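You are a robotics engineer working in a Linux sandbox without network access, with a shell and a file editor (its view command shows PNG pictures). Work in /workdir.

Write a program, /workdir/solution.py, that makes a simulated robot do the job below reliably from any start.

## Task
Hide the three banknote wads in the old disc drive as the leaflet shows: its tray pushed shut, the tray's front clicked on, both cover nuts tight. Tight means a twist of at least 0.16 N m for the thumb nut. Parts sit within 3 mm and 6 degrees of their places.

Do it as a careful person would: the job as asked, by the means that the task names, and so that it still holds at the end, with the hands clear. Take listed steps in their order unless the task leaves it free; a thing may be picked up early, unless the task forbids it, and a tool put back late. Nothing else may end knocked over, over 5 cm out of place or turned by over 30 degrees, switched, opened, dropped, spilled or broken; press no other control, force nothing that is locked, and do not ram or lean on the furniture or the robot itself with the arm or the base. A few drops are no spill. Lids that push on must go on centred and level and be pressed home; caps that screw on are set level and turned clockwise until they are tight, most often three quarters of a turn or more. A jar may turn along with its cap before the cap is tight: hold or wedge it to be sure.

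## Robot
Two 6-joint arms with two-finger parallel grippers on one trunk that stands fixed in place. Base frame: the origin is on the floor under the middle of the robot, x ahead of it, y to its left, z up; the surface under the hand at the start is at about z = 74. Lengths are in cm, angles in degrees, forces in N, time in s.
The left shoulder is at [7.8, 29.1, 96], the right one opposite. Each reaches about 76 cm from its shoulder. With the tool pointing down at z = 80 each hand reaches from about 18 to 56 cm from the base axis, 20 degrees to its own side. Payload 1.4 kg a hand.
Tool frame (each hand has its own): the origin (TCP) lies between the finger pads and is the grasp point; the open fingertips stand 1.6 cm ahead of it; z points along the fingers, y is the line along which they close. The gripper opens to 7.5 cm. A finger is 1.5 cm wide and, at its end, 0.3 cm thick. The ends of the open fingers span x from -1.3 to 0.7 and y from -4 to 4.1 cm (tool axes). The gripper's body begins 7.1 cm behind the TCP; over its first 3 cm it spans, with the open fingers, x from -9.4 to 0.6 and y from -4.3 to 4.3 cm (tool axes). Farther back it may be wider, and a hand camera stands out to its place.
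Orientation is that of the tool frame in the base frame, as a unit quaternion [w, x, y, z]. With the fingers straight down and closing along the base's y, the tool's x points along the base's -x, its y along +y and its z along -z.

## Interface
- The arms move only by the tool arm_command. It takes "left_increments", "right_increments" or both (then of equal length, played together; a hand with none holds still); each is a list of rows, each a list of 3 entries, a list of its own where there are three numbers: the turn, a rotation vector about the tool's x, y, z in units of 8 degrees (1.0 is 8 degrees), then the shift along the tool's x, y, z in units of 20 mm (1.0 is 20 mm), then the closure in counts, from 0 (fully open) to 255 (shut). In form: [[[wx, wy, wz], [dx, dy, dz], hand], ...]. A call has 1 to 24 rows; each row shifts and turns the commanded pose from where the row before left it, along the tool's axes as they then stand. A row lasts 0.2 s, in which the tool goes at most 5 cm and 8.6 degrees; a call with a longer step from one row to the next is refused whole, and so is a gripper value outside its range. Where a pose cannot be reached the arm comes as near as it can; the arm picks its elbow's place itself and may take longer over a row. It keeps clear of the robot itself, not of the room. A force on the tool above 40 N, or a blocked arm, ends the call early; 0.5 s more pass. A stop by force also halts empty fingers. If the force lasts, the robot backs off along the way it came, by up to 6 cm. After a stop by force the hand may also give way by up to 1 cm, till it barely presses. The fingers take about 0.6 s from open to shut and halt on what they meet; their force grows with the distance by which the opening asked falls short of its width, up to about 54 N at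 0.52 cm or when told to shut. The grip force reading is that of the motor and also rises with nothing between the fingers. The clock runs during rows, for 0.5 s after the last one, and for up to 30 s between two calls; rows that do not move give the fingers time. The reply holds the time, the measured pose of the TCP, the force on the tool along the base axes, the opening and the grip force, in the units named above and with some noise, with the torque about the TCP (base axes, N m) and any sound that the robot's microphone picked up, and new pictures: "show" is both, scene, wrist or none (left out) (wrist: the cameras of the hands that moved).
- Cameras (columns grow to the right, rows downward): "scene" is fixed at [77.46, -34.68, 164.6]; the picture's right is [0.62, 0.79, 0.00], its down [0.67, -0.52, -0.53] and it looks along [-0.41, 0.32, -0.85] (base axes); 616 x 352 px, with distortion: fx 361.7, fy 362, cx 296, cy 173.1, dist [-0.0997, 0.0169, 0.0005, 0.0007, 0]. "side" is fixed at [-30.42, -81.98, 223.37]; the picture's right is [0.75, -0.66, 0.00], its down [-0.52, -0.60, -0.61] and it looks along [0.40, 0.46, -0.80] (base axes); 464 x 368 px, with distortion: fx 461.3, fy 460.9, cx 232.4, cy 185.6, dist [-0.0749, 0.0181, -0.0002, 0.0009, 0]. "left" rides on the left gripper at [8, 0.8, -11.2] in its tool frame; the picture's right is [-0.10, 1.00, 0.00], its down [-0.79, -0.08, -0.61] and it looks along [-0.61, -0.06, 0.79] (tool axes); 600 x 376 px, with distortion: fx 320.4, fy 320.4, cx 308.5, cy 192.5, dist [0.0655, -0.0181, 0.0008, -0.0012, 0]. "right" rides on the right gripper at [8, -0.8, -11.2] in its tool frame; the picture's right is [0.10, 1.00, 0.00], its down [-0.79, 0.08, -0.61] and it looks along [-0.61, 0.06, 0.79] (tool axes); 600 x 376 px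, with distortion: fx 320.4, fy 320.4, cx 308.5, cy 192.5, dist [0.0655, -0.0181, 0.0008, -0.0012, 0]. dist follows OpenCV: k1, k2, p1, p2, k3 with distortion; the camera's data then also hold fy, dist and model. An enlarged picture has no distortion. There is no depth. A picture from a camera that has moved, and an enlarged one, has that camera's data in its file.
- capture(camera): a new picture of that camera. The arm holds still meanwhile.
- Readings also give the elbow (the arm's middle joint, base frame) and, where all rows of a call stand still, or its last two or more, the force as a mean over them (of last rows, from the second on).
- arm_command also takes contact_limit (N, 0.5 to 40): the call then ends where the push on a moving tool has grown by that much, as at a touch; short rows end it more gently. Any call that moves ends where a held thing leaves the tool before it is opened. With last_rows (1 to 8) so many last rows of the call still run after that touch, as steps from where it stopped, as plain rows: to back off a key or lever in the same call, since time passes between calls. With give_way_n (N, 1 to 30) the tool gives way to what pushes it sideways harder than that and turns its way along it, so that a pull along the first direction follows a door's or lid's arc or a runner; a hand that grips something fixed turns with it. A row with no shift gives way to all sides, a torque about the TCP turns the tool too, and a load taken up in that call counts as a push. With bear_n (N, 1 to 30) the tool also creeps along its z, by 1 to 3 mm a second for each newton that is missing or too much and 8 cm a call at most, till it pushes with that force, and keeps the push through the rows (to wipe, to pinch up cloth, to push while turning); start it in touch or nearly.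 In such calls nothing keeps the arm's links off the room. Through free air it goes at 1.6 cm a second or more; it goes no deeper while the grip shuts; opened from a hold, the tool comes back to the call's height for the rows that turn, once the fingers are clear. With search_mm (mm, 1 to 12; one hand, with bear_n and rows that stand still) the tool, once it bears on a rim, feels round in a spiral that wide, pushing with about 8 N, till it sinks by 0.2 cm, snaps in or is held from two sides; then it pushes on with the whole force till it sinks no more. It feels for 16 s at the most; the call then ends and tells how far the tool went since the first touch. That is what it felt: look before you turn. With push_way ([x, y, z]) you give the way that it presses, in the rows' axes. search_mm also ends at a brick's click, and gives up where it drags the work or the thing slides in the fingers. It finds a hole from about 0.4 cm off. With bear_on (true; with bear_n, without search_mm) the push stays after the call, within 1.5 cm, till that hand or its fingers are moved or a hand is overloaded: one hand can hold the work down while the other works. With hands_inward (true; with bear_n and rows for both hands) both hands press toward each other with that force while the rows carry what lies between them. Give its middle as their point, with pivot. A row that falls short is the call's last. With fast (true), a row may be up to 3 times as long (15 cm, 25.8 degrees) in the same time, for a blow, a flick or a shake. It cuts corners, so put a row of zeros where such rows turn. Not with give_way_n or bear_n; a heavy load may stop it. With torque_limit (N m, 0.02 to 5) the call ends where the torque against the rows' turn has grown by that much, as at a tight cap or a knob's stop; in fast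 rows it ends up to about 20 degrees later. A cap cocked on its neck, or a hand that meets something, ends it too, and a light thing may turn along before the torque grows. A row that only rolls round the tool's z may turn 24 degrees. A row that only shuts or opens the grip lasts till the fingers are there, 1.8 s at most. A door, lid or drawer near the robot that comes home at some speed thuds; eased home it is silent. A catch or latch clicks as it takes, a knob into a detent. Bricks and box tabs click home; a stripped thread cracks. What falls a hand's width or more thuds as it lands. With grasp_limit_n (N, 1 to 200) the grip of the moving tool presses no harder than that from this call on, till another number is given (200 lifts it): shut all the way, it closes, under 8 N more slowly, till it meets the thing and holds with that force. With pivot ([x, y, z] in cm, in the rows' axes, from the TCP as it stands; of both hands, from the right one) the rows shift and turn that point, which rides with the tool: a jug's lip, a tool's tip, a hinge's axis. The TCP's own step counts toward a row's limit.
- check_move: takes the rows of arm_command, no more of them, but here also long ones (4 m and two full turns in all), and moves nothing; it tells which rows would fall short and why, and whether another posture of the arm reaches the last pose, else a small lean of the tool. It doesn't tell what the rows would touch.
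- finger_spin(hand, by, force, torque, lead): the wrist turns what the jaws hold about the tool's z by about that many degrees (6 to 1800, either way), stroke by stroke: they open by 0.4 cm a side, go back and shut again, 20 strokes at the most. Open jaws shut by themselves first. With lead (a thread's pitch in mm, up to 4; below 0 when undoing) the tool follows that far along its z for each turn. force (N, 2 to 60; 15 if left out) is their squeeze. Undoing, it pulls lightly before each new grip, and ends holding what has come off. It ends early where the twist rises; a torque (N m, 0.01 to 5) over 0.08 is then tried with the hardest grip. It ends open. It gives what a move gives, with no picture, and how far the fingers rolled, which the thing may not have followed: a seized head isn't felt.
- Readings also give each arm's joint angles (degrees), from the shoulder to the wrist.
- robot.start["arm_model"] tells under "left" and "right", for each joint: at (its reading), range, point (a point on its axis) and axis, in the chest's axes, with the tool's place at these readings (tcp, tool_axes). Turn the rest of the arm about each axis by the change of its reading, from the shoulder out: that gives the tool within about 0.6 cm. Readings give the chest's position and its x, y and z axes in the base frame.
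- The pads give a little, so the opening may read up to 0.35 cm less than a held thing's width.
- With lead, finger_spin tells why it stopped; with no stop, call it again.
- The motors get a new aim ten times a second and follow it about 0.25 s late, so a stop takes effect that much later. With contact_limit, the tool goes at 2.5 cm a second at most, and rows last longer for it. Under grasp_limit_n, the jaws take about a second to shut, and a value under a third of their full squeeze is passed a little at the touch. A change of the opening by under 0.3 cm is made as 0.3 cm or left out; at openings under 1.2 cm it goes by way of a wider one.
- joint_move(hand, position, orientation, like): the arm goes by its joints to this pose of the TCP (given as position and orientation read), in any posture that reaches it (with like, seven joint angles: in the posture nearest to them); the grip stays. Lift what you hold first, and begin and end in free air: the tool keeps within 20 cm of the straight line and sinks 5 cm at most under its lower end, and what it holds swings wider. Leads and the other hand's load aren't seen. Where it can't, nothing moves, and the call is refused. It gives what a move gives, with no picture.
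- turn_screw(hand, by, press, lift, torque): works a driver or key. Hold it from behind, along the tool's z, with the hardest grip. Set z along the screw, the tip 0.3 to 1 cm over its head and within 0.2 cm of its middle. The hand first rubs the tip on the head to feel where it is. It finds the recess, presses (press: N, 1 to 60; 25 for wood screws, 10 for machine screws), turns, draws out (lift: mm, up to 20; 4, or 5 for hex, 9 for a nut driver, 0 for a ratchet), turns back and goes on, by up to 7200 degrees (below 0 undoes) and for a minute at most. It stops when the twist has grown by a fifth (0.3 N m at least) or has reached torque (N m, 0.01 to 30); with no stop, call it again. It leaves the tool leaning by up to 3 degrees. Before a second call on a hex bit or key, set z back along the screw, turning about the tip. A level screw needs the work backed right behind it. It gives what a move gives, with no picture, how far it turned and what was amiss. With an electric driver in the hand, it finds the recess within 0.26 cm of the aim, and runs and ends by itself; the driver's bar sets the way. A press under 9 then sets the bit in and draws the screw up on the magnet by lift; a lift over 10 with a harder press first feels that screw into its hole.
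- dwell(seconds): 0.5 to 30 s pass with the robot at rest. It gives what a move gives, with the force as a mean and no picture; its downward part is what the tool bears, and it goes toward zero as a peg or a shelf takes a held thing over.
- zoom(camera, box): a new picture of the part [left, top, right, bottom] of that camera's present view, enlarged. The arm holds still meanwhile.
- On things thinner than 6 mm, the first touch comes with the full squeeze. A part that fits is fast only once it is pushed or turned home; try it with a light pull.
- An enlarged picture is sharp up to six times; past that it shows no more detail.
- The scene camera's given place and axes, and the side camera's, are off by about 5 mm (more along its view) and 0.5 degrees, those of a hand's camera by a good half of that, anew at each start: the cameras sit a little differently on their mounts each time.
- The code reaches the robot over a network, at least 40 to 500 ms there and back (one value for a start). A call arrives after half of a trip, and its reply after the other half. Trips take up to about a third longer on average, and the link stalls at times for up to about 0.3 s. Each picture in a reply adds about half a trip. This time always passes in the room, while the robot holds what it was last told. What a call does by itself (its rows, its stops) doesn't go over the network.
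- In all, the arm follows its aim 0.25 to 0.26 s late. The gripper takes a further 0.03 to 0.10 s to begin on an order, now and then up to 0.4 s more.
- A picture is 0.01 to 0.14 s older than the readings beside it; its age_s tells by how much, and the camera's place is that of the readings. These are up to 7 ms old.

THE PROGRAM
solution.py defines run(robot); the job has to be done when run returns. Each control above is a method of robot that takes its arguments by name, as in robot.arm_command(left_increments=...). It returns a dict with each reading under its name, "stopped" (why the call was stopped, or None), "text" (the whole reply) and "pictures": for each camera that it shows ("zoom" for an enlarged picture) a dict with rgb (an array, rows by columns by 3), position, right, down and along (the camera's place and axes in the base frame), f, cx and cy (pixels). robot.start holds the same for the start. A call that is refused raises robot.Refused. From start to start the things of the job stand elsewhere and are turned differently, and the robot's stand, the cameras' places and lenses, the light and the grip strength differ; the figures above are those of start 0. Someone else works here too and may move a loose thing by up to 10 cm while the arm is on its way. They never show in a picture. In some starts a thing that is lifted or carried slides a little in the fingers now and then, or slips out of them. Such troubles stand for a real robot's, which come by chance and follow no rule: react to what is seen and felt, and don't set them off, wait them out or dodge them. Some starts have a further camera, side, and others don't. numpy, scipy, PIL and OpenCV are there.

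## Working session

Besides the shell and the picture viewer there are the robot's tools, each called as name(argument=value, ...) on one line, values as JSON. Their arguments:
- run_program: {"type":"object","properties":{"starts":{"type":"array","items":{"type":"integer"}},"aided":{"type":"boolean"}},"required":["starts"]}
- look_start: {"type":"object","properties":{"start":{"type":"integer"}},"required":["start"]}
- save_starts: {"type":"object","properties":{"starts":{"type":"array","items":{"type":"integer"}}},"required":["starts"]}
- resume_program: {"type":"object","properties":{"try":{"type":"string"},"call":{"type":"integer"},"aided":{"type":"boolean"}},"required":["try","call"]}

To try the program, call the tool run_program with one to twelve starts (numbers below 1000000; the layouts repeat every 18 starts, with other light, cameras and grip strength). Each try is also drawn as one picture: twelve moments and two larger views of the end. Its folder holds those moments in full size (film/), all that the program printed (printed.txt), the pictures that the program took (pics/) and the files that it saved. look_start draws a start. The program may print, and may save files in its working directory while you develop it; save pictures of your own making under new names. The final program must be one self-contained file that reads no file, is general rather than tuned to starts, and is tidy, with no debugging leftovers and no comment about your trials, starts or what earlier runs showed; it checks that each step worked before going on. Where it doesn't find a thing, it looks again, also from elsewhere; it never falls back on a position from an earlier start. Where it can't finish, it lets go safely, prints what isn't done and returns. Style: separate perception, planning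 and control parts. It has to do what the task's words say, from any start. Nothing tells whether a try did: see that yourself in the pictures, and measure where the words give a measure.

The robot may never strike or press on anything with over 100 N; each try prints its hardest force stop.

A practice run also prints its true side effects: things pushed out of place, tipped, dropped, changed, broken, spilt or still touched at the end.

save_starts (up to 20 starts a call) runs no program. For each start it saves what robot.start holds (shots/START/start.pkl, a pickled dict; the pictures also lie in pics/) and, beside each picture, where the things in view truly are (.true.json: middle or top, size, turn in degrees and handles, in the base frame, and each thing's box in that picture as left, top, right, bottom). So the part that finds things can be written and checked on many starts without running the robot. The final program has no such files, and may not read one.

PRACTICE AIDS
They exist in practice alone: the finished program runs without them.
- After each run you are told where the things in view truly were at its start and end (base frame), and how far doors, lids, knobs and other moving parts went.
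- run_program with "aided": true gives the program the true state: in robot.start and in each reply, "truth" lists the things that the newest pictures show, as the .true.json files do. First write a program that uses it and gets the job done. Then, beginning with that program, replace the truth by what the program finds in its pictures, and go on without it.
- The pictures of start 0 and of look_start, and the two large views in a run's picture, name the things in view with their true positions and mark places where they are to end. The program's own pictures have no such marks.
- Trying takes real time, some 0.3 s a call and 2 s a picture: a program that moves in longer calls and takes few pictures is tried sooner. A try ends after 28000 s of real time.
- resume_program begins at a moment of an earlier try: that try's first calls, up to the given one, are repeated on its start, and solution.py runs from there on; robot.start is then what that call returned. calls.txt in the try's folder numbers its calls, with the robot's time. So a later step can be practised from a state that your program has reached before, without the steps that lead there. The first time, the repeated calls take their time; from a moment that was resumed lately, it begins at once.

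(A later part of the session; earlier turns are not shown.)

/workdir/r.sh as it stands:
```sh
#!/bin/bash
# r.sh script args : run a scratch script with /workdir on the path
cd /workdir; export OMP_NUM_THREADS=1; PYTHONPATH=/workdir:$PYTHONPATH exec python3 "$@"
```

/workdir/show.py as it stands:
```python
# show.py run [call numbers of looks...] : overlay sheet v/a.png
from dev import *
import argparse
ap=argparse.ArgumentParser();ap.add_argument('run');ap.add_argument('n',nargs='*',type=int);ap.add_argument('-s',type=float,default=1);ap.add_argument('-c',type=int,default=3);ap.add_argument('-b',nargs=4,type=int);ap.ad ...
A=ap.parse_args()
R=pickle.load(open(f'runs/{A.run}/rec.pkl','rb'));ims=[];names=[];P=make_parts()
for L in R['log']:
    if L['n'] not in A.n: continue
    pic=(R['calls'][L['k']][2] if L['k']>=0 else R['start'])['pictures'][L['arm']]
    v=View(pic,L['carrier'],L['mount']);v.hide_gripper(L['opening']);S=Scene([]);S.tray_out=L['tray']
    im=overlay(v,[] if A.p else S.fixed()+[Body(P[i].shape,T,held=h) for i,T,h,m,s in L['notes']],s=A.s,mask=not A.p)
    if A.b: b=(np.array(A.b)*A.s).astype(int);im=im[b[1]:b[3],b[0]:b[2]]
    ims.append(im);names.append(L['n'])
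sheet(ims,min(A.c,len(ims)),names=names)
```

```bash
cd /workdir && for d in runs/04[23]_start*; do echo -n "${d:5} "; grep -A1 "trace .* cover" $d/log.txt | grep -o "look [a-z]* [0-9.]*\|cover:[0-9./]*\[[^]]*\]" | tr '\n' ' '; echo; done; ./r.sh show.py 043_start124 411 415 475 534 -s 1.6 -c 2
```

```text
042_start102 look right 0.85 cover:0.85/114[0.01 0.22 2.93 y0.0 t0.2] 
042_start103 look left 0.89 cover:0.91/78[0.02 0.08 2.93 y-0.2 t0.2] 
042_start104 look left 0.71 cover:0.89/79[-0.22 0.19 2.83 y-0.2 t0.7] 
042_start105 look left 0.83 cover:0.91/106[0.02 0.24 2.88 y0.2 t0.1] 
042_start106 look left 0.74 cover:0.87/92[0.06 0.15 2.89 y-0.1 t0.6] 
042_start107 look right 0.83 cover:0.84/113[0.02 0.19 2.92 y0.1 t0.2] 
042_start108 look left 0.82 cover:0.85/100[-0.02 0.17 2.90 y-0.0 t0.2] 
042_start109 look left 0.71 cover:0.90/106[-0.26 0.05 2.81 y-0.1 t0.2] 
042_start110 look left 0.82 cover:0.96/101[0.04 0.17 2.87 y-0.1 t0.2] 
042_start111 look left 0.70 cover:0.88/107[-0.25 0.18 2.81 y-0.1 t0.5] 
042_start112 look left 0.88 cover:0.89/80[-0.01 0.07 2.92 y-0.2 t0.3] 
042_start113 look right 0.85 cover:0.92/106[-0.07 0.20 2.97 y0.2 t0.2] 
043_start114 look left 0.82 cover:0.87/106[0.05 0.08 2.88 y-0.1 t0.3] 
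043_start115 look left 0.84 cover:0.91/104[-0.09 0.07 2.88 y-0.1 t0.1] 
043_start116 look left 0.84 cover:0.92/112[0.07 0.13 2.85 y0.0 t0.3] 
043_start117 look left 0.71 cover:0.93/100[-0.25 0.17 2.76 y0.2 t0.5] look right 0.75 cover:0.90/111[-0.27 0.29 2.81 y0.3 t0.5] look right 0.86 cover:0.89/112[-0.02 0.08 2.91 y-0.1 t0.1] 
043_start118 look right 0.83 cover:0.90/110[-0.04 0.16 2.91 y0.0 t0.2] 
043_start119 look left 0.84 cover:0.94/104[-0.00 0.22 2.88 y0.2 t0.2] 
043_start120 look left 0.82 cover:0.87/106[-0.04 0.20 2.90 y0.0 t0.1] 
043_start121 look left 0.62 cover:0.89/81[0.07 0.26 2.87 y0.0 t0.5] 
043_start122 look left 0.86 cover:0.89/80[-0.22 0.07 2.90 y-0.6 t0.4] look left 0.79 cover:0.89/78[-0.21 0.08 2.88 y-0.5 t0.5] look left 0.76 cover:0.87/81[-0.24 0.03 2.86 y-0.4 t0.5] look left 0.80 cover:0.88/80[-0.20 0.06 2.90 y-0.5 t0.4] look left 0.88 cover:0.88/81[0.00 0.17 2.90 y-0.0 t0.2] 
043_start123 look left 0.85 cover:0.91/105[0.02 0.06 2.89 y-0.1 t0.0] 
043_start124 look left 0.72 cover:0.96/78[-0.21 0.14 2.80 y-0.4 t0.8] look right 0.62 cover:0.84/103[-0.16 0.12 2.66 y-0.2 t0.8] look right 0.60 cover:0.86/86[-0.16 0.10 2.72 y-0.1 t0.4] look right 0.58 cover:0.90/104[-0.22 -0.00 2.67 y-0.2 t0.5] look right 0.58 cover:0.89/108[-0.22 0.05 2.69 y-0.1 t0.5] 
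043_start125 look right 0.84 cover:0.87/109[0.02 0.29 2.90 y0.0 t0.1] 
```

View /workdir/v/a.png

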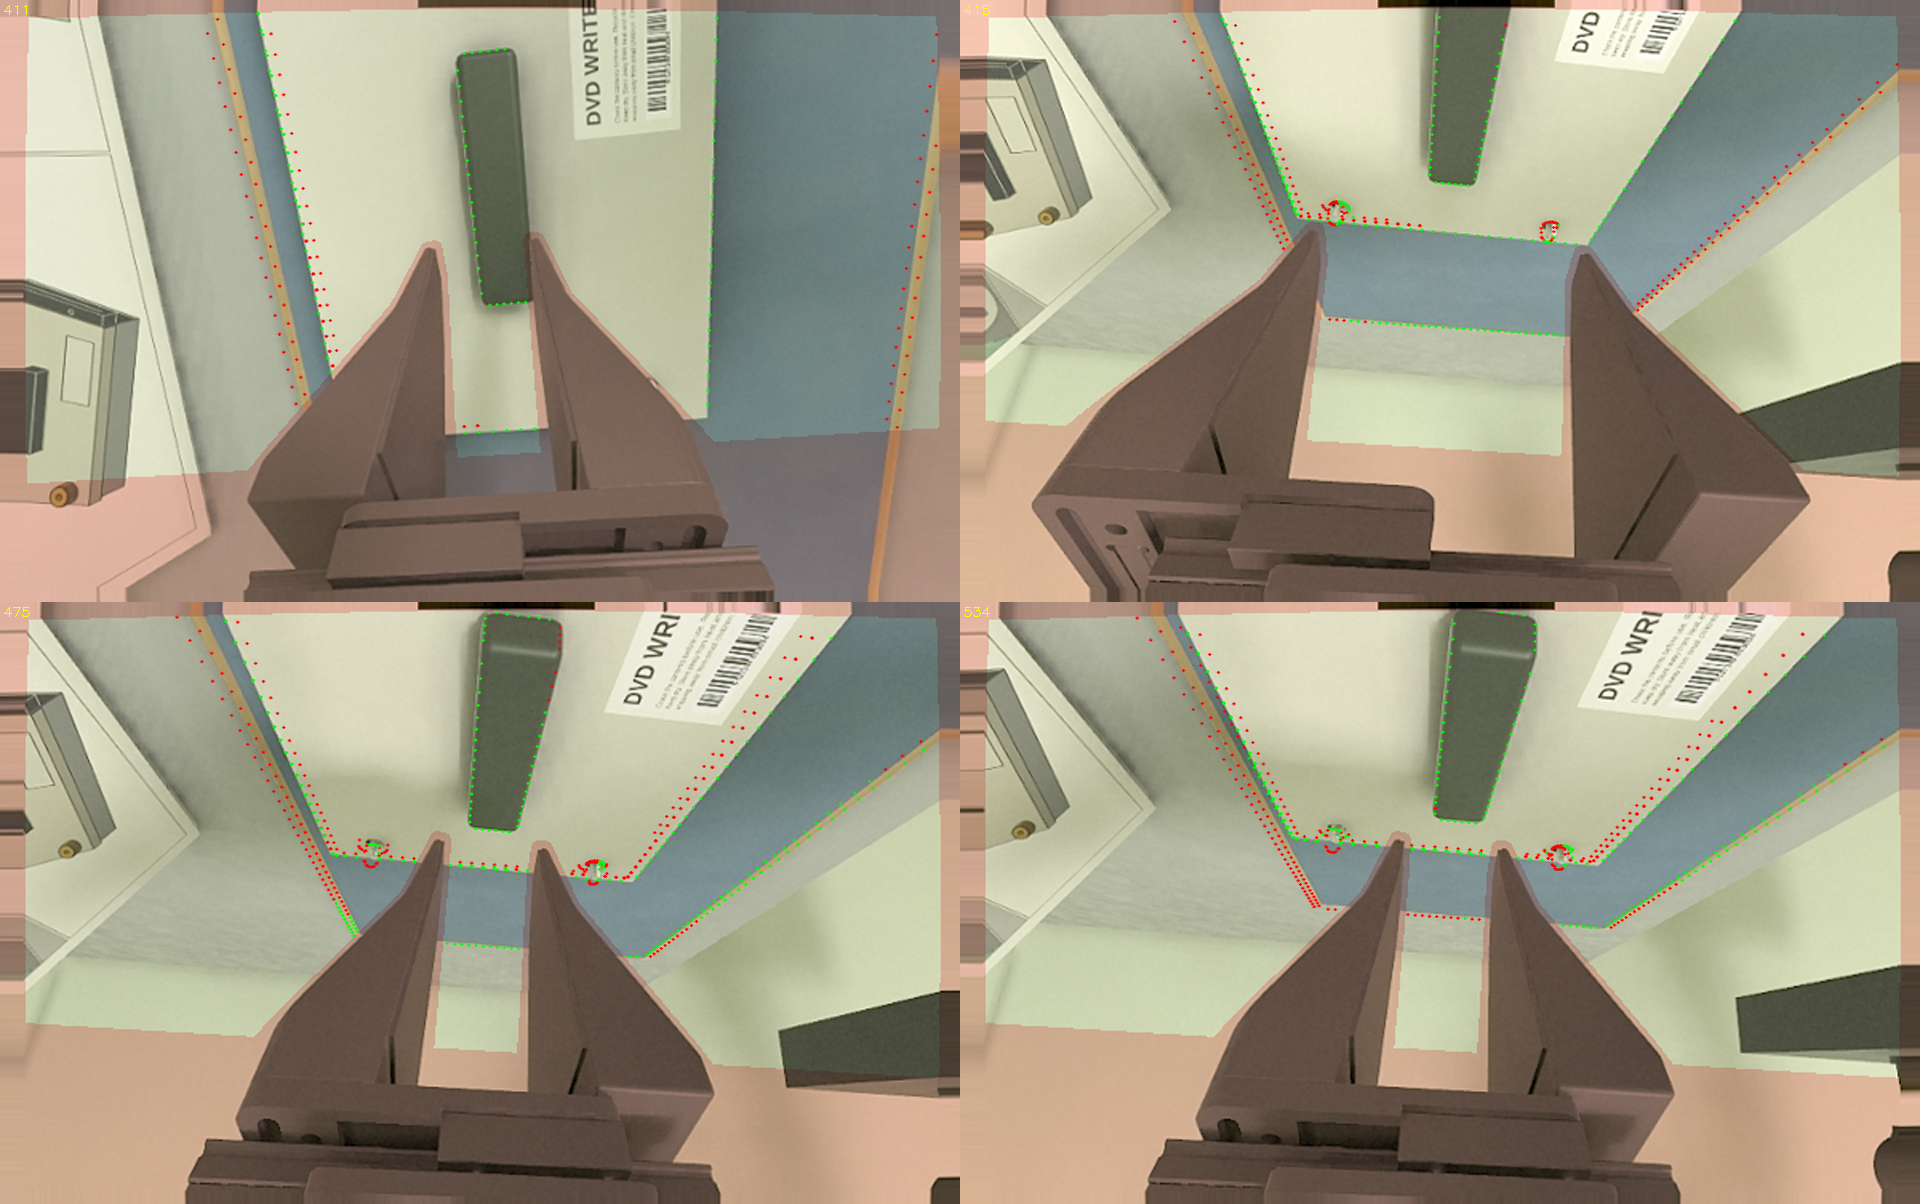

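```bash
cd /workdir && ls && wc -l src/*.py
```

```text
P.json
an1.py
an10.py
an2.py
an3.py
an4.py
an5.py
an6.py
an7.py
an8.py
an9.py
an_drift.py
build.sh
bundle.py
bundle2.py
calib1.py
calib2.py
calib3.py
calib4.py
cams.pkl
ck.py
dev.py
ed.py
exp
fake.py
fric.npy
lib0.py
mk.sh
mont.py
objs.pkl
old
orth.py
path.py
pics
plot.py
pmodel.py
r.sh
replay.py
runs
shots
show.py
sim1.py
sim2.py
solution.py
src
start0
startviews.pkl
t_102.py
t_105.py
t_113.py
t_113b.py
t_bias.py
t_board.py
t_body.py
t_body2.py
t_cover.py
t_cover2.py
t_dbg.py
t_dbg2.py
t_drops.py
t_dropstat.py
t_edge.py
t_evid.py
t_find.py
t_front.py
t_gain.py
t_gone.py
t_hand.py
t_hold.py
t_ih.py
t_ins.py
t_lag.py
t_lag2.py
t_low.py
t_mount.py
t_nut.py
t_park.py
t_plan.py
t_push.py
t_refind.py
t_reg.py
t_slides.py
t_still.py
t_stop.py
t_stop2.py
t_thread.py
t_tr.py
v
vw.py
   124 src/a_base.py
    99 src/b_shape.py
   163 src/c_models.py
   365 src/d_track.py
    64 src/e_filter.py
   419 src/f_find.py
   267 src/g_plan.py
   232 src/h_arm.py
   556 src/i_job.py
  2289 total
```

```bash
cd /workdir && cat src/i_job.py
```

```text
# ======================================================================================================================
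# The job
# ======================================================================================================================

class Unfinished(Exception):
    """A step could not be done."""


class Job:
    PARKING = np.array([0.0, -20, 90, 78, 90, 0])
    BOARD_MIDDLE, BOARD_REACH = (-3.5, -3), (20, 42)

    def __init__(self, robot):
        pictures = robot.start["pictures"]
        self.robot, self.scene = robot, Scene(make_parts())
        self.fixed_cameras = [name for name in ("scene", "side") if name in pictures]
        self.world = self.find_board()
        if self.world is None:
            raise Unfinished("the drive is not found")
        self.arms = [Arm(robot, name, self.world) for name in ("left", "right")]
        self.eyes = {arm: Eye(arm, other, self.scene, pictures[arm.name]) for arm, other in (self.arms, self.arms[::-1])}
        self.planner = Planner(self.arms, self.scene)
        self.parked, self.lost = set(), False
        for arm, eye in self.eyes.items():
            eye.look(pictures[arm.name])

    def steps(self):
        first, second, card, slim, front, cover, near_nut, far_nut = self.scene.parts
        return [("finding the parts", self.survey),
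                ("first thick wad into its pocket", lambda: self.seat(first)),
                ("second thick wad into its pocket", lambda: self.seat(second)),
                ("circuit card onto its posts", lambda: self.seat(card)),
                ("tray pushed shut", self.shut_tray),
                ("slim wad into the tray", lambda: self.seat(slim)),
                ("tray front clicked on", lambda: self.click_on(front)),
                ("cover on", lambda: self.seat(cover)),
                ("first nut tight", lambda: self.screw_on(near_nut)),
                ("second nut tight", lambda: self.screw_on(far_nut))]

    def persist(self, step):
        """Does a step, taking it up again after each mishap."""
        for attempt in range(14):
            try:
                if attempt:
                    self.regroup()
                return step()
            except Mishap as mishap:
                print(f"Starting over: {mishap}")
        raise Unfinished("it went wrong again and again")

    def regroup(self):
        """Lifts the hands clear after a mishap and makes sure of where the board is."""
        for arm in self.arms:
            part = self.load(arm)
            if part and self.has_left(part):
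                part.pose, part.grasp, part.missed = arm.tool @ part.pose, None, True
            if self.load(arm) is None and arm.closure == 255 and arm.opening > 0.2:
                arm.open(arm.opening + 1)
            if arm not in self.parked:
                arm.glide(raised(arm.tool, max(0.0, 11 - arm.tool[2, 3])))
        if self.lost:
            self.get_bearings()

    def find_board(self):
        """The world's pose in the base frame as the fixed cameras show it, or None."""
        fits = []
        for camera in self.fixed_cameras * 2:
            fits.append(locate_board(self.robot.capture(camera=camera)["pictures"][camera], self.scene))
            if fits[-1][1] > 0.45:
                break
        world, match = max(fits, key=lambda fit: fit[1])
        return world if match > 0.35 else None

    def get_bearings(self):
        """Finds the board anew, since it may have been pushed."""
        for arm in self.arms:
            self.park(arm)
        world = self.find_board()
        if world is None:
            world = self.world
        for arm in self.arms:
            arm.filter.follow_board(inverse(self.world) @ world, 0.8, 1.0)
            self.eyes[arm].look(arm.picture())
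        self.world, self.lost = world, False

    # Moving and looking

    def look(self, arm):
        part = self.load(arm)
        if part and self.has_left(part):
            raise Mishap(f"the {part.name} has left the fingers")
        if not self.eyes[arm].look(arm.picture()):
            self.lost = True
            raise Mishap("the drive is not seen where it should be")
        return self.eyes[arm].view

    def load(self, arm):
        return next((part for part in self.scene.parts if part.holder is arm), None)

    @staticmethod
    def has_left(part):
        return "left the tool" in (part.holder.reply["stopped"] or "") or part.holder.opening < part.grasp.width - 0.6

    def park(self, arm):
        if arm not in self.parked:
            arm.follow(self.planner.route(arm, arm.filter.tool(self.PARKING), self.load(arm)))
            self.parked.add(arm)

    def travel(self, arm, target, alone=True):
        """Takes an arm to a pose over the board, by default with the other one out of its way."""
        for other in self.arms:
            if other is not arm and alone:
                self.park(other)
        self.parked.discard(arm)
        arm.follow(self.planner.route(arm, target, self.load(arm)))

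    def view_from(self, points, eye, arms=None):
        """Looks at these points from eye with whichever hand suits. Returns the view, or None."""
        arm, tool = self.planner.viewpoint(points, np.array(eye, float), arms)
        if arm is None:
            return None
        self.travel(arm, tool, alone=arms is None)
        if arm.closure:
            arm.open(WIDEST)
        return self.look(arm)

    def view_round(self, x, y, distance, arms=None):
        """Looks at the board round a place."""
        for back in (0.4, 0.7, 1.0):
            eye = (x, y, 0) + unit(np.array([-back, 0, 1])) * distance
            view = self.view_from(grid((x - distance / 6, x + distance / 6), (y - distance / 2, y + distance / 2), [0]), eye, arms)
            if view is not None:
                return [view]
        return []

    def survey(self):
        first, second, card, slim, front, cover, *nuts = self.scene.parts
        views = [eye.view for eye in self.eyes.values() if eye.match >= 0.4]
        for x, last in ((-12, False), (2, False), (-9, True)):
            for arm, y in zip(self.arms, (19, -22)):
                views += self.view_round(x, y, 36, [arm])
            for part in (cover, card, first, second, slim, front, *nuts):
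                if part.pose is None:
                    find(views, part, self.scene, self.BOARD_MIDDLE, self.BOARD_REACH, wary=not last)
            views, missing = [], [part.name for part in self.scene.parts if part.pose is None]
            if not missing:
                break
        else:
            raise Unfinished("not found: " + ", ".join(missing))
        sort_wads(first, second, slim)
        for part in self.scene.parts:
            part.origin = part.pose
        self.scene.stands = [card.stand(), slim.stand()]

    def spot(self, arm, part):
        """Looks for a lying part where it should be, and then round about. Returns whether it was seen."""
        view = self.look(arm)
        if not part.seen:
            part.missed = not find([view], part, self.scene, part.pose[:2, 3], 12, 5.5)
        return part.seen

    def recover(self, part):
        """Looks round the place where a part last was, and then all over the board, from ever new places."""
        last = part.pose[:2, 3]
        for number in range(3):
            places = grid((-15, -9, -3, 3), (-26, -1, 24)) + spiral(number, 3)[:2]
            places = sorted(places, key=lambda place: np.linalg.norm(place - last))
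            views = []
            for (x, y), distance in zip([last, *places], [26] + [32] * len(places)):
                new = self.view_round(x, y, distance)
                if find(new, part, self.scene, (x, y), (14, 21), 5.5):
                    return
                views += new
            if part.shape is FRONT and find(views, part, self.scene, self.BOARD_MIDDLE, self.BOARD_REACH, 5.5, wary=False):
                return
        raise Unfinished(f"the {part.name} was lost from sight")

    def round_up_strays(self):
        """Searches for the waiting parts that have gone from where they lay. Returns whether there were any."""
        strays = [part for part in self.scene.lying()
                  if part.gone and not part.stayed and np.hypot(*(part.pose - part.goal)[:2, 3]) > 1]
        for part in strays:
            part.missed = True
            self.recover(part)
        return bool(strays)

    def trace(self, arm, part):
        """Makes sure of where a part has come to lie after this hand has left it."""
        self.look(arm)
        if not part.seen:
            self.view_round(*part.pose[:2, 3], 26)
        if not part.seen:
            part.missed = True
            self.recover(part)

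    # Picking and putting

    @staticmethod
    def grip(part, grasp, place):
        """Shuts the fingers on a part that is at this place. Returns whether they have it."""
        arm = grasp.arm
        in_hand = inverse(arm.tool) @ place
        arm.shut(part.squeeze)
        if not grasp.fits(arm.opening):
            arm.open(grasp.wide)
            return False
        part.pose = shifted(in_hand, (0, -(in_hand @ grasp.tool)[1, 3], 0))
        part.grasp, part.last_view, part.slid = grasp, None, False
        part.doubt = np.linalg.inv(np.linalg.inv(part.doubt) + np.linalg.inv(part.held_spread(0.3))) + spread(0.04, 0.8)
        return True

    def pick(self, part, grasp):
        """Takes hold of a part. Returns whether the hand has it.

        A part that was missed and then found in the same place is just hard to make out from here, and is taken on trust.
        """
        arm, planned = grasp.arm, part.body().corners()
        on_trust, part.stayed = part.stayed, False

        def still_there():
            if on_trust:
                self.look(arm)
            elif not self.spot(arm, part):
                return False
            if part.gone or self.round_up_strays():
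                return False
            shift = abs(part.body().corners() - planned).max()
            return shift < 0.4 or (shift < 1.5 and grasp.is_free(self.scene, part, part.pose, grasp.wide))

        self.travel(arm, raised(part.pose @ grasp.tool, 6))
        if arm.closure:
            arm.open(WIDEST)
        if not still_there():
            return False
        if not grasp.is_free(self.scene, part, raised(part.pose, 1), WIDEST):
            arm.open(grasp.wide)
        arm.glide(raised(part.pose @ grasp.tool, 2.0))
        if not still_there():
            return False
        arm.open(grasp.wide)
        arm.settle(raised(part.pose @ grasp.tool, 1.8), 0.15)
        arm.glide(raised(part.pose @ grasp.tool, 0.3), 0.5)
        if not still_there():
            return False
        arm.settle(part.pose @ grasp.tool, 0.09, 2.0)
        if not self.grip(part, grasp, part.pose):
            arm.barred.append(arm.joints)
            return False
        arm.glide(raised(arm.tool, 2.5), 0.5)
        self.look(arm)
        return True

    def release(self, part):
        """Opens the fingers and draws them up."""
        arm, tool, opening = part.holder, part.holder.tool, part.grasp.loose
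        part.pose, part.grasp, part.doubt = tool @ part.pose, None, spread(0.15, 1.5)
        arm.open(opening)
        arm.glide(raised(tool, 3), 0.5)

    def set_down(self, part, place):
        """Lays a held part on the board."""
        arm = part.holder
        if place is None:
            raise Unfinished(f"there is no place to lay the {part.name} down")
        self.travel(arm, raised(place, 2) @ inverse(part.pose))
        self.look(arm)
        arm.settle(raised(place, 0.8) @ inverse(part.pose), 0.15, part.radius, 3)
        arm.lower(raised(place, -0.15 - 0.4 * part.slid) @ inverse(part.pose), 0, 0.5)
        self.release(part)
        self.spot(arm, part)

    def fetch(self, part):
        """Gets a part into a hand that can put it in, with stops to change the grasp. Returns its goal."""
        for _ in range(8):
            if part.holder:
                goal = self.planner.goal_in_hand(part)
                if goal is not None:
                    return goal
                self.set_down(part, self.planner.place_aside(part))
            if part.missed:
                self.recover(part)
            if part.is_on_stud():
                raise Mishap("the nut is on its stud already")
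            if part.shape is FRONT and not self.is_upright(part):
                self.turn_over(part)
                continue
            grasp, place, final = self.planner.transfer(part)
            if grasp is None:
                raise Unfinished(f"no hand can bring the {part.name} to its place")
            if self.pick(part, grasp):
                if not final:
                    self.set_down(part, place)
                elif self.planner.still_suits(part, place):
                    return place
        raise Mishap(f"the {part.name} could not be picked up")

    def line_up(self, part, place):
        """Holds a part just over its place. Unless it is nearly there, it is brought in by its whole approach."""
        arm, approach = part.holder, part.approach[-1:]

        def tool(offset):
            if not self.planner.still_suits(part, place):
                raise Mishap(f"the {part.name} has slid in the fingers")
            return shifted(place, offset) @ inverse(part.pose)

        gap = offset_between(arm.tool @ part.pose, shifted(place, approach[0]))
        if np.hypot(arm.aside(gap, part.radius), gap[2]) > 1.3:
            approach = part.approach
            self.travel(arm, raised(tool(approach[0]), 1))
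        for offset in approach:
            self.look(arm)
            arm.settle(tool(offset), 0.15, part.radius, 3)
        for _ in range(3):
            self.look(arm)
            if arm.aside(offset_between(arm.tool, tool(approach[-1])), part.radius) < 0.07:
                break
            arm.settle(tool(approach[-1]), 0.06, part.radius)

    def insert(self, part, place, depth):
        """Lowers a held part into its place, if need be a few times. Returns whether it came within depth of it."""
        arm = part.holder
        for attempt in range(10):
            aim = shifted(place, spiral(attempt, 0.06 + 0.007 * attempt))
            self.line_up(part, aim)
            if arm.lower(raised(aim, -0.1) @ inverse(part.pose), part.radius) - 0.1 < depth:
                return True
            arm.glide(raised(arm.tool, 0.6), 0.5)
            part.doubt = part.doubt + part.held_spread(0.15)
        arm.barred.append(arm.joints)
        return False

    @staticmethod
    def is_seated(part, within=0.28):
        if part.holder or part.missed or not part.seen:
            return False
        return abs(part.body().corners() - apply(part.goals(yaw_of(part.pose))[0], part.shape.corners)).max() < within

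    def seat(self, part):
        for _ in range(5):
            place, arm = self.fetch(part), part.holder
            if self.insert(part, place, 0.33 if part.shape is COVER else 0.17):
                self.release(part)
                self.trace(arm, part)
                if self.is_seated(part):
                    return
            else:
                self.set_down(part, self.planner.place_aside(part))
        raise Unfinished(f"the {part.name} does not sit in its place")

    # The tray and its front

    def shut_tray(self):
        for force in (6, 8, 12):
            start, end = (pose((0, y, 2.1)) for y in (-12.3 - self.scene.tray_out, -10.9))
            grasp = self.planner.poke([start, end], (0,))
            arm = grasp.arm
            self.travel(arm, raised(start, 5) @ grasp.tool)
            self.look(arm)
            arm.open(0)
            arm.glide(start @ grasp.tool)
            self.look(arm)
            left = arm.push(end @ grasp.tool, (0, 1, 0), force)
            arm.relax()
            self.scene.tray_out = max(0.0, left - 0.4)
            arm.glide(shifted(arm.tool, (0, -1.5, 0)))
            arm.glide(raised(arm.tool, 6))
            arm.open(WIDEST)
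            self.scene.tray_out, match = find_tray(self.look(arm), self.scene)
            if match > 0.45 and self.scene.tray_out < 0.2:
                return
        raise Unfinished("the tray does not stay shut")

    def inspect(self, front):
        """Looks at the front from its sides to tell which way up it lies."""
        across, fits = turn(z=wrap(yaw_of(front.pose), 180)) @ (-1, 0, 0), []
        for side in (0.8, -0.8, 1.2, -1.2):
            view = self.view_from(front.body().corners(), front.pose[:3, 3] + unit(across * side + UP) * 22)
            if view is not None:
                front.pose = fit_lengthwise(view, front, self.scene, front.pose).pose
                fits.append(fit_any_way_up(view, front, self.scene, front.pose))
                evidence = np.sum([[body.evidence for body in row] for row in fits], axis=0)
                if np.diff(np.sort(evidence))[-1] > 10 and len(fits) > 1:
                    break
        best = max((row[evidence.argmax()] for row in fits), key=lambda body: body.evidence, default=None)
        if best is None or best.match < 0.55:
            front.missed = True
            raise Mishap("the tray front is not seen where it was")
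        front.pose, front.seen, front.inspected = best.pose, True, True
        front.doubt = front.lying_spread(front.pose, 0.25, 0.05, 0.2, 1.5)

    def is_upright(self, front):
        if not front.inspected:
            self.inspect(front)
        return front.rest_at(front.pose) is UPRIGHT

    def turn_over(self, front):
        """Picks the lying front up and passes it to the other hand, which holds it a quarter turn further round."""
        give, take, place = self.planner.turn_over(front)
        if give is None:
            raise Unfinished("the hands cannot stand the tray front up")
        if not self.pick(front, give) or take is None:
            return
        self.travel(give.arm, place @ inverse(front.pose))
        self.look(give.arm)
        place, arm = give.arm.tool @ front.pose, take.arm
        self.travel(arm, place @ take.tool @ pose((0, 0, -10)), alone=False)
        try:
            arm.open(take.wide + 1)
            for back in (5, 2.2):
                self.look(arm)
                arm.glide(place @ take.tool @ pose((0, 0, -back)))
                place = find_in_air(self.look(arm), front, self.scene, place)
            arm.glide(place @ take.tool, 0.5)
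            arm.settle(place @ take.tool, 0.12, 2, 4)
            front.doubt = spread(0.2, 1.5)
            self.grip(front, take, place)
        finally:
            spare = give if front.grasp is take else take
            spare.arm.open(spare.wide + 1)
            spare.arm.glide(spare.arm.tool @ pose((0, 0, -10)), 0.7)
            self.park(spare.arm)
        self.look(front.holder)

    def set_on_pins(self, front):
        place, arm = self.fetch(front), front.holder
        arm.snapped = False
        if self.insert(front, raised(place, 0.35), 0.15):
            self.release(front)
            front.pose = raised(front.goal, CLICK_TRAVEL)
            self.trace(arm, front)
        else:
            self.set_down(front, self.planner.place_aside(front))

    def press_home(self, front):
        top = raised(pose(front.goal[:3, 3]), 0.76)
        grasp = self.planner.poke([top], (0,))
        arm = grasp.arm
        self.travel(arm, raised(top, 2.5) @ grasp.tool)
        arm.open(0)
        self.look(arm)
        arm.settle(raised(top, 1.0) @ grasp.tool, 0.1, 1)
        arm.push(raised(top, -1) @ grasp.tool, -UP, 33, 0.2)
        arm.relax()
        arm.glide(raised(arm.tool, 4))
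        arm.open(WIDEST)
        front.doubt = spread(0.3, 2)
        self.trace(arm, front)

    def click_on(self, front):
        for _ in range(6):
            if not self.is_seated(front, 0.55):
                self.set_on_pins(front)
            elif any(arm.snapped for arm in self.arms):
                return
            else:
                self.press_home(front)
        raise Unfinished("the tray front does not click on")

    # The nuts

    def try_thread(self, nut, place):
        """Sets the held nut on its stud and turns it a little. Returns False if it is sure to be free of the thread."""
        arm, grip = nut.holder, inverse(nut.pose)
        try:
            arm.lower(raised(place, THREAD_LENGTH - 0.1) @ grip, 0, 0.06)
            for angle in np.linspace(0, FIRST_TURN, 8):
                arm.bear(place @ flat_pose(0, 0, 0, angle) @ grip, 0.03, 3)
        except Mishap:
            if self.has_left(nut):
                raise
        try:
            return arm.is_tied()
        except Mishap:
            return True

    def start_thread(self, nut):
        for attempt in range(16):
            place = shifted(self.fetch(nut), spiral(attempt, 0.04))
            self.line_up(nut, place)
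            if self.try_thread(nut, place):
                self.release(nut)
                nut.pose = raised(nut.goal, THREAD_LENGTH)
                return
            if attempt % 4 == 3 or not nut.seen:
                self.set_down(nut, self.planner.place_aside(nut))
        raise Unfinished("the nut does not take its thread")

    def run_down(self, nut):
        """Turns a nut down its stud, stroke by stroke, and tightens it with the hardest grip."""
        grasp, heading, span = self.planner.stroke(nut)
        if grasp is None:
            raise Unfinished("no hand can turn the nut")
        arm, snug = grasp.arm, False

        def tool(angle, lift=0.0):
            return flat_pose(*nut.pose[:3, 3] + UP * lift, heading - angle) @ grasp.tool

        self.travel(arm, tool(0, 2))
        arm.open(grasp.wide)
        self.look(arm)
        arm.settle(tool(0, 1.6), 0.15, 1, 3)
        arm.glide(tool(0), 0.5)
        for _ in range(int(2 * 360 * THREAD_LENGTH / THREAD_PITCH / span)):
            nut.doubt = nut.doubt + spread(0.05, 0.1)
            self.look(arm)
            arm.settle(tool(0), 0.12, 1, 4)
            arm.shut(60 if snug else 30)
            if not grasp.fits(arm.opening):
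                nut.missed = True
                raise Mishap("the nut is not between the fingers")
            tight = snug and arm.wring(nut.pose[:3, 3], TIGHT + 0.2) > TIGHT + 0.11
            snug = not snug and arm.turn_against([tool(angle, -0.15) for angle in np.linspace(0, span, 24)[1:]], 0.15)
            turned = offset_between(arm.tool, tool(0))[5]
            arm.relax()
            arm.open(grasp.wide)
            if tight:
                return arm.glide(raised(arm.tool, 3), 0.5)
            nut.pose = raised(nut.pose, -THREAD_PITCH * turned / 360)
            arm.follow([tool(angle) for angle in np.linspace(turned, 0, int(abs(turned) / 6.5) + 2)[1:]])
        raise Unfinished("the nut does not come tight")

    def screw_on(self, nut):
        if nut.missed:
            self.recover(nut)
        if not nut.is_on_stud():
            self.start_thread(nut)
        self.run_down(nut)

    def clear_hands(self):
        for arm in self.arms:
            part = self.load(arm)
            if part:
                self.set_down(part, self.planner.place_aside(part))
        for arm in self.arms:
            self.park(arm)


def run(robot):
    try:
        job = Job(robot)
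    except (Unfinished, robot.Refused) as trouble:
        print(f"Stopped: {trouble}. Nothing is done.")
        return
    steps_left = job.steps()
    try:
        while steps_left:
            job.persist(steps_left[0][1])
            steps_left.pop(0)
    except Exception as trouble:
        print(f"Stopped: {trouble}. Not done: " + "; ".join(name for name, _ in steps_left))
    try:
        job.persist(job.clear_hands)
    except Exception as trouble:
        print(f"The hands are not clear: {trouble}")
```

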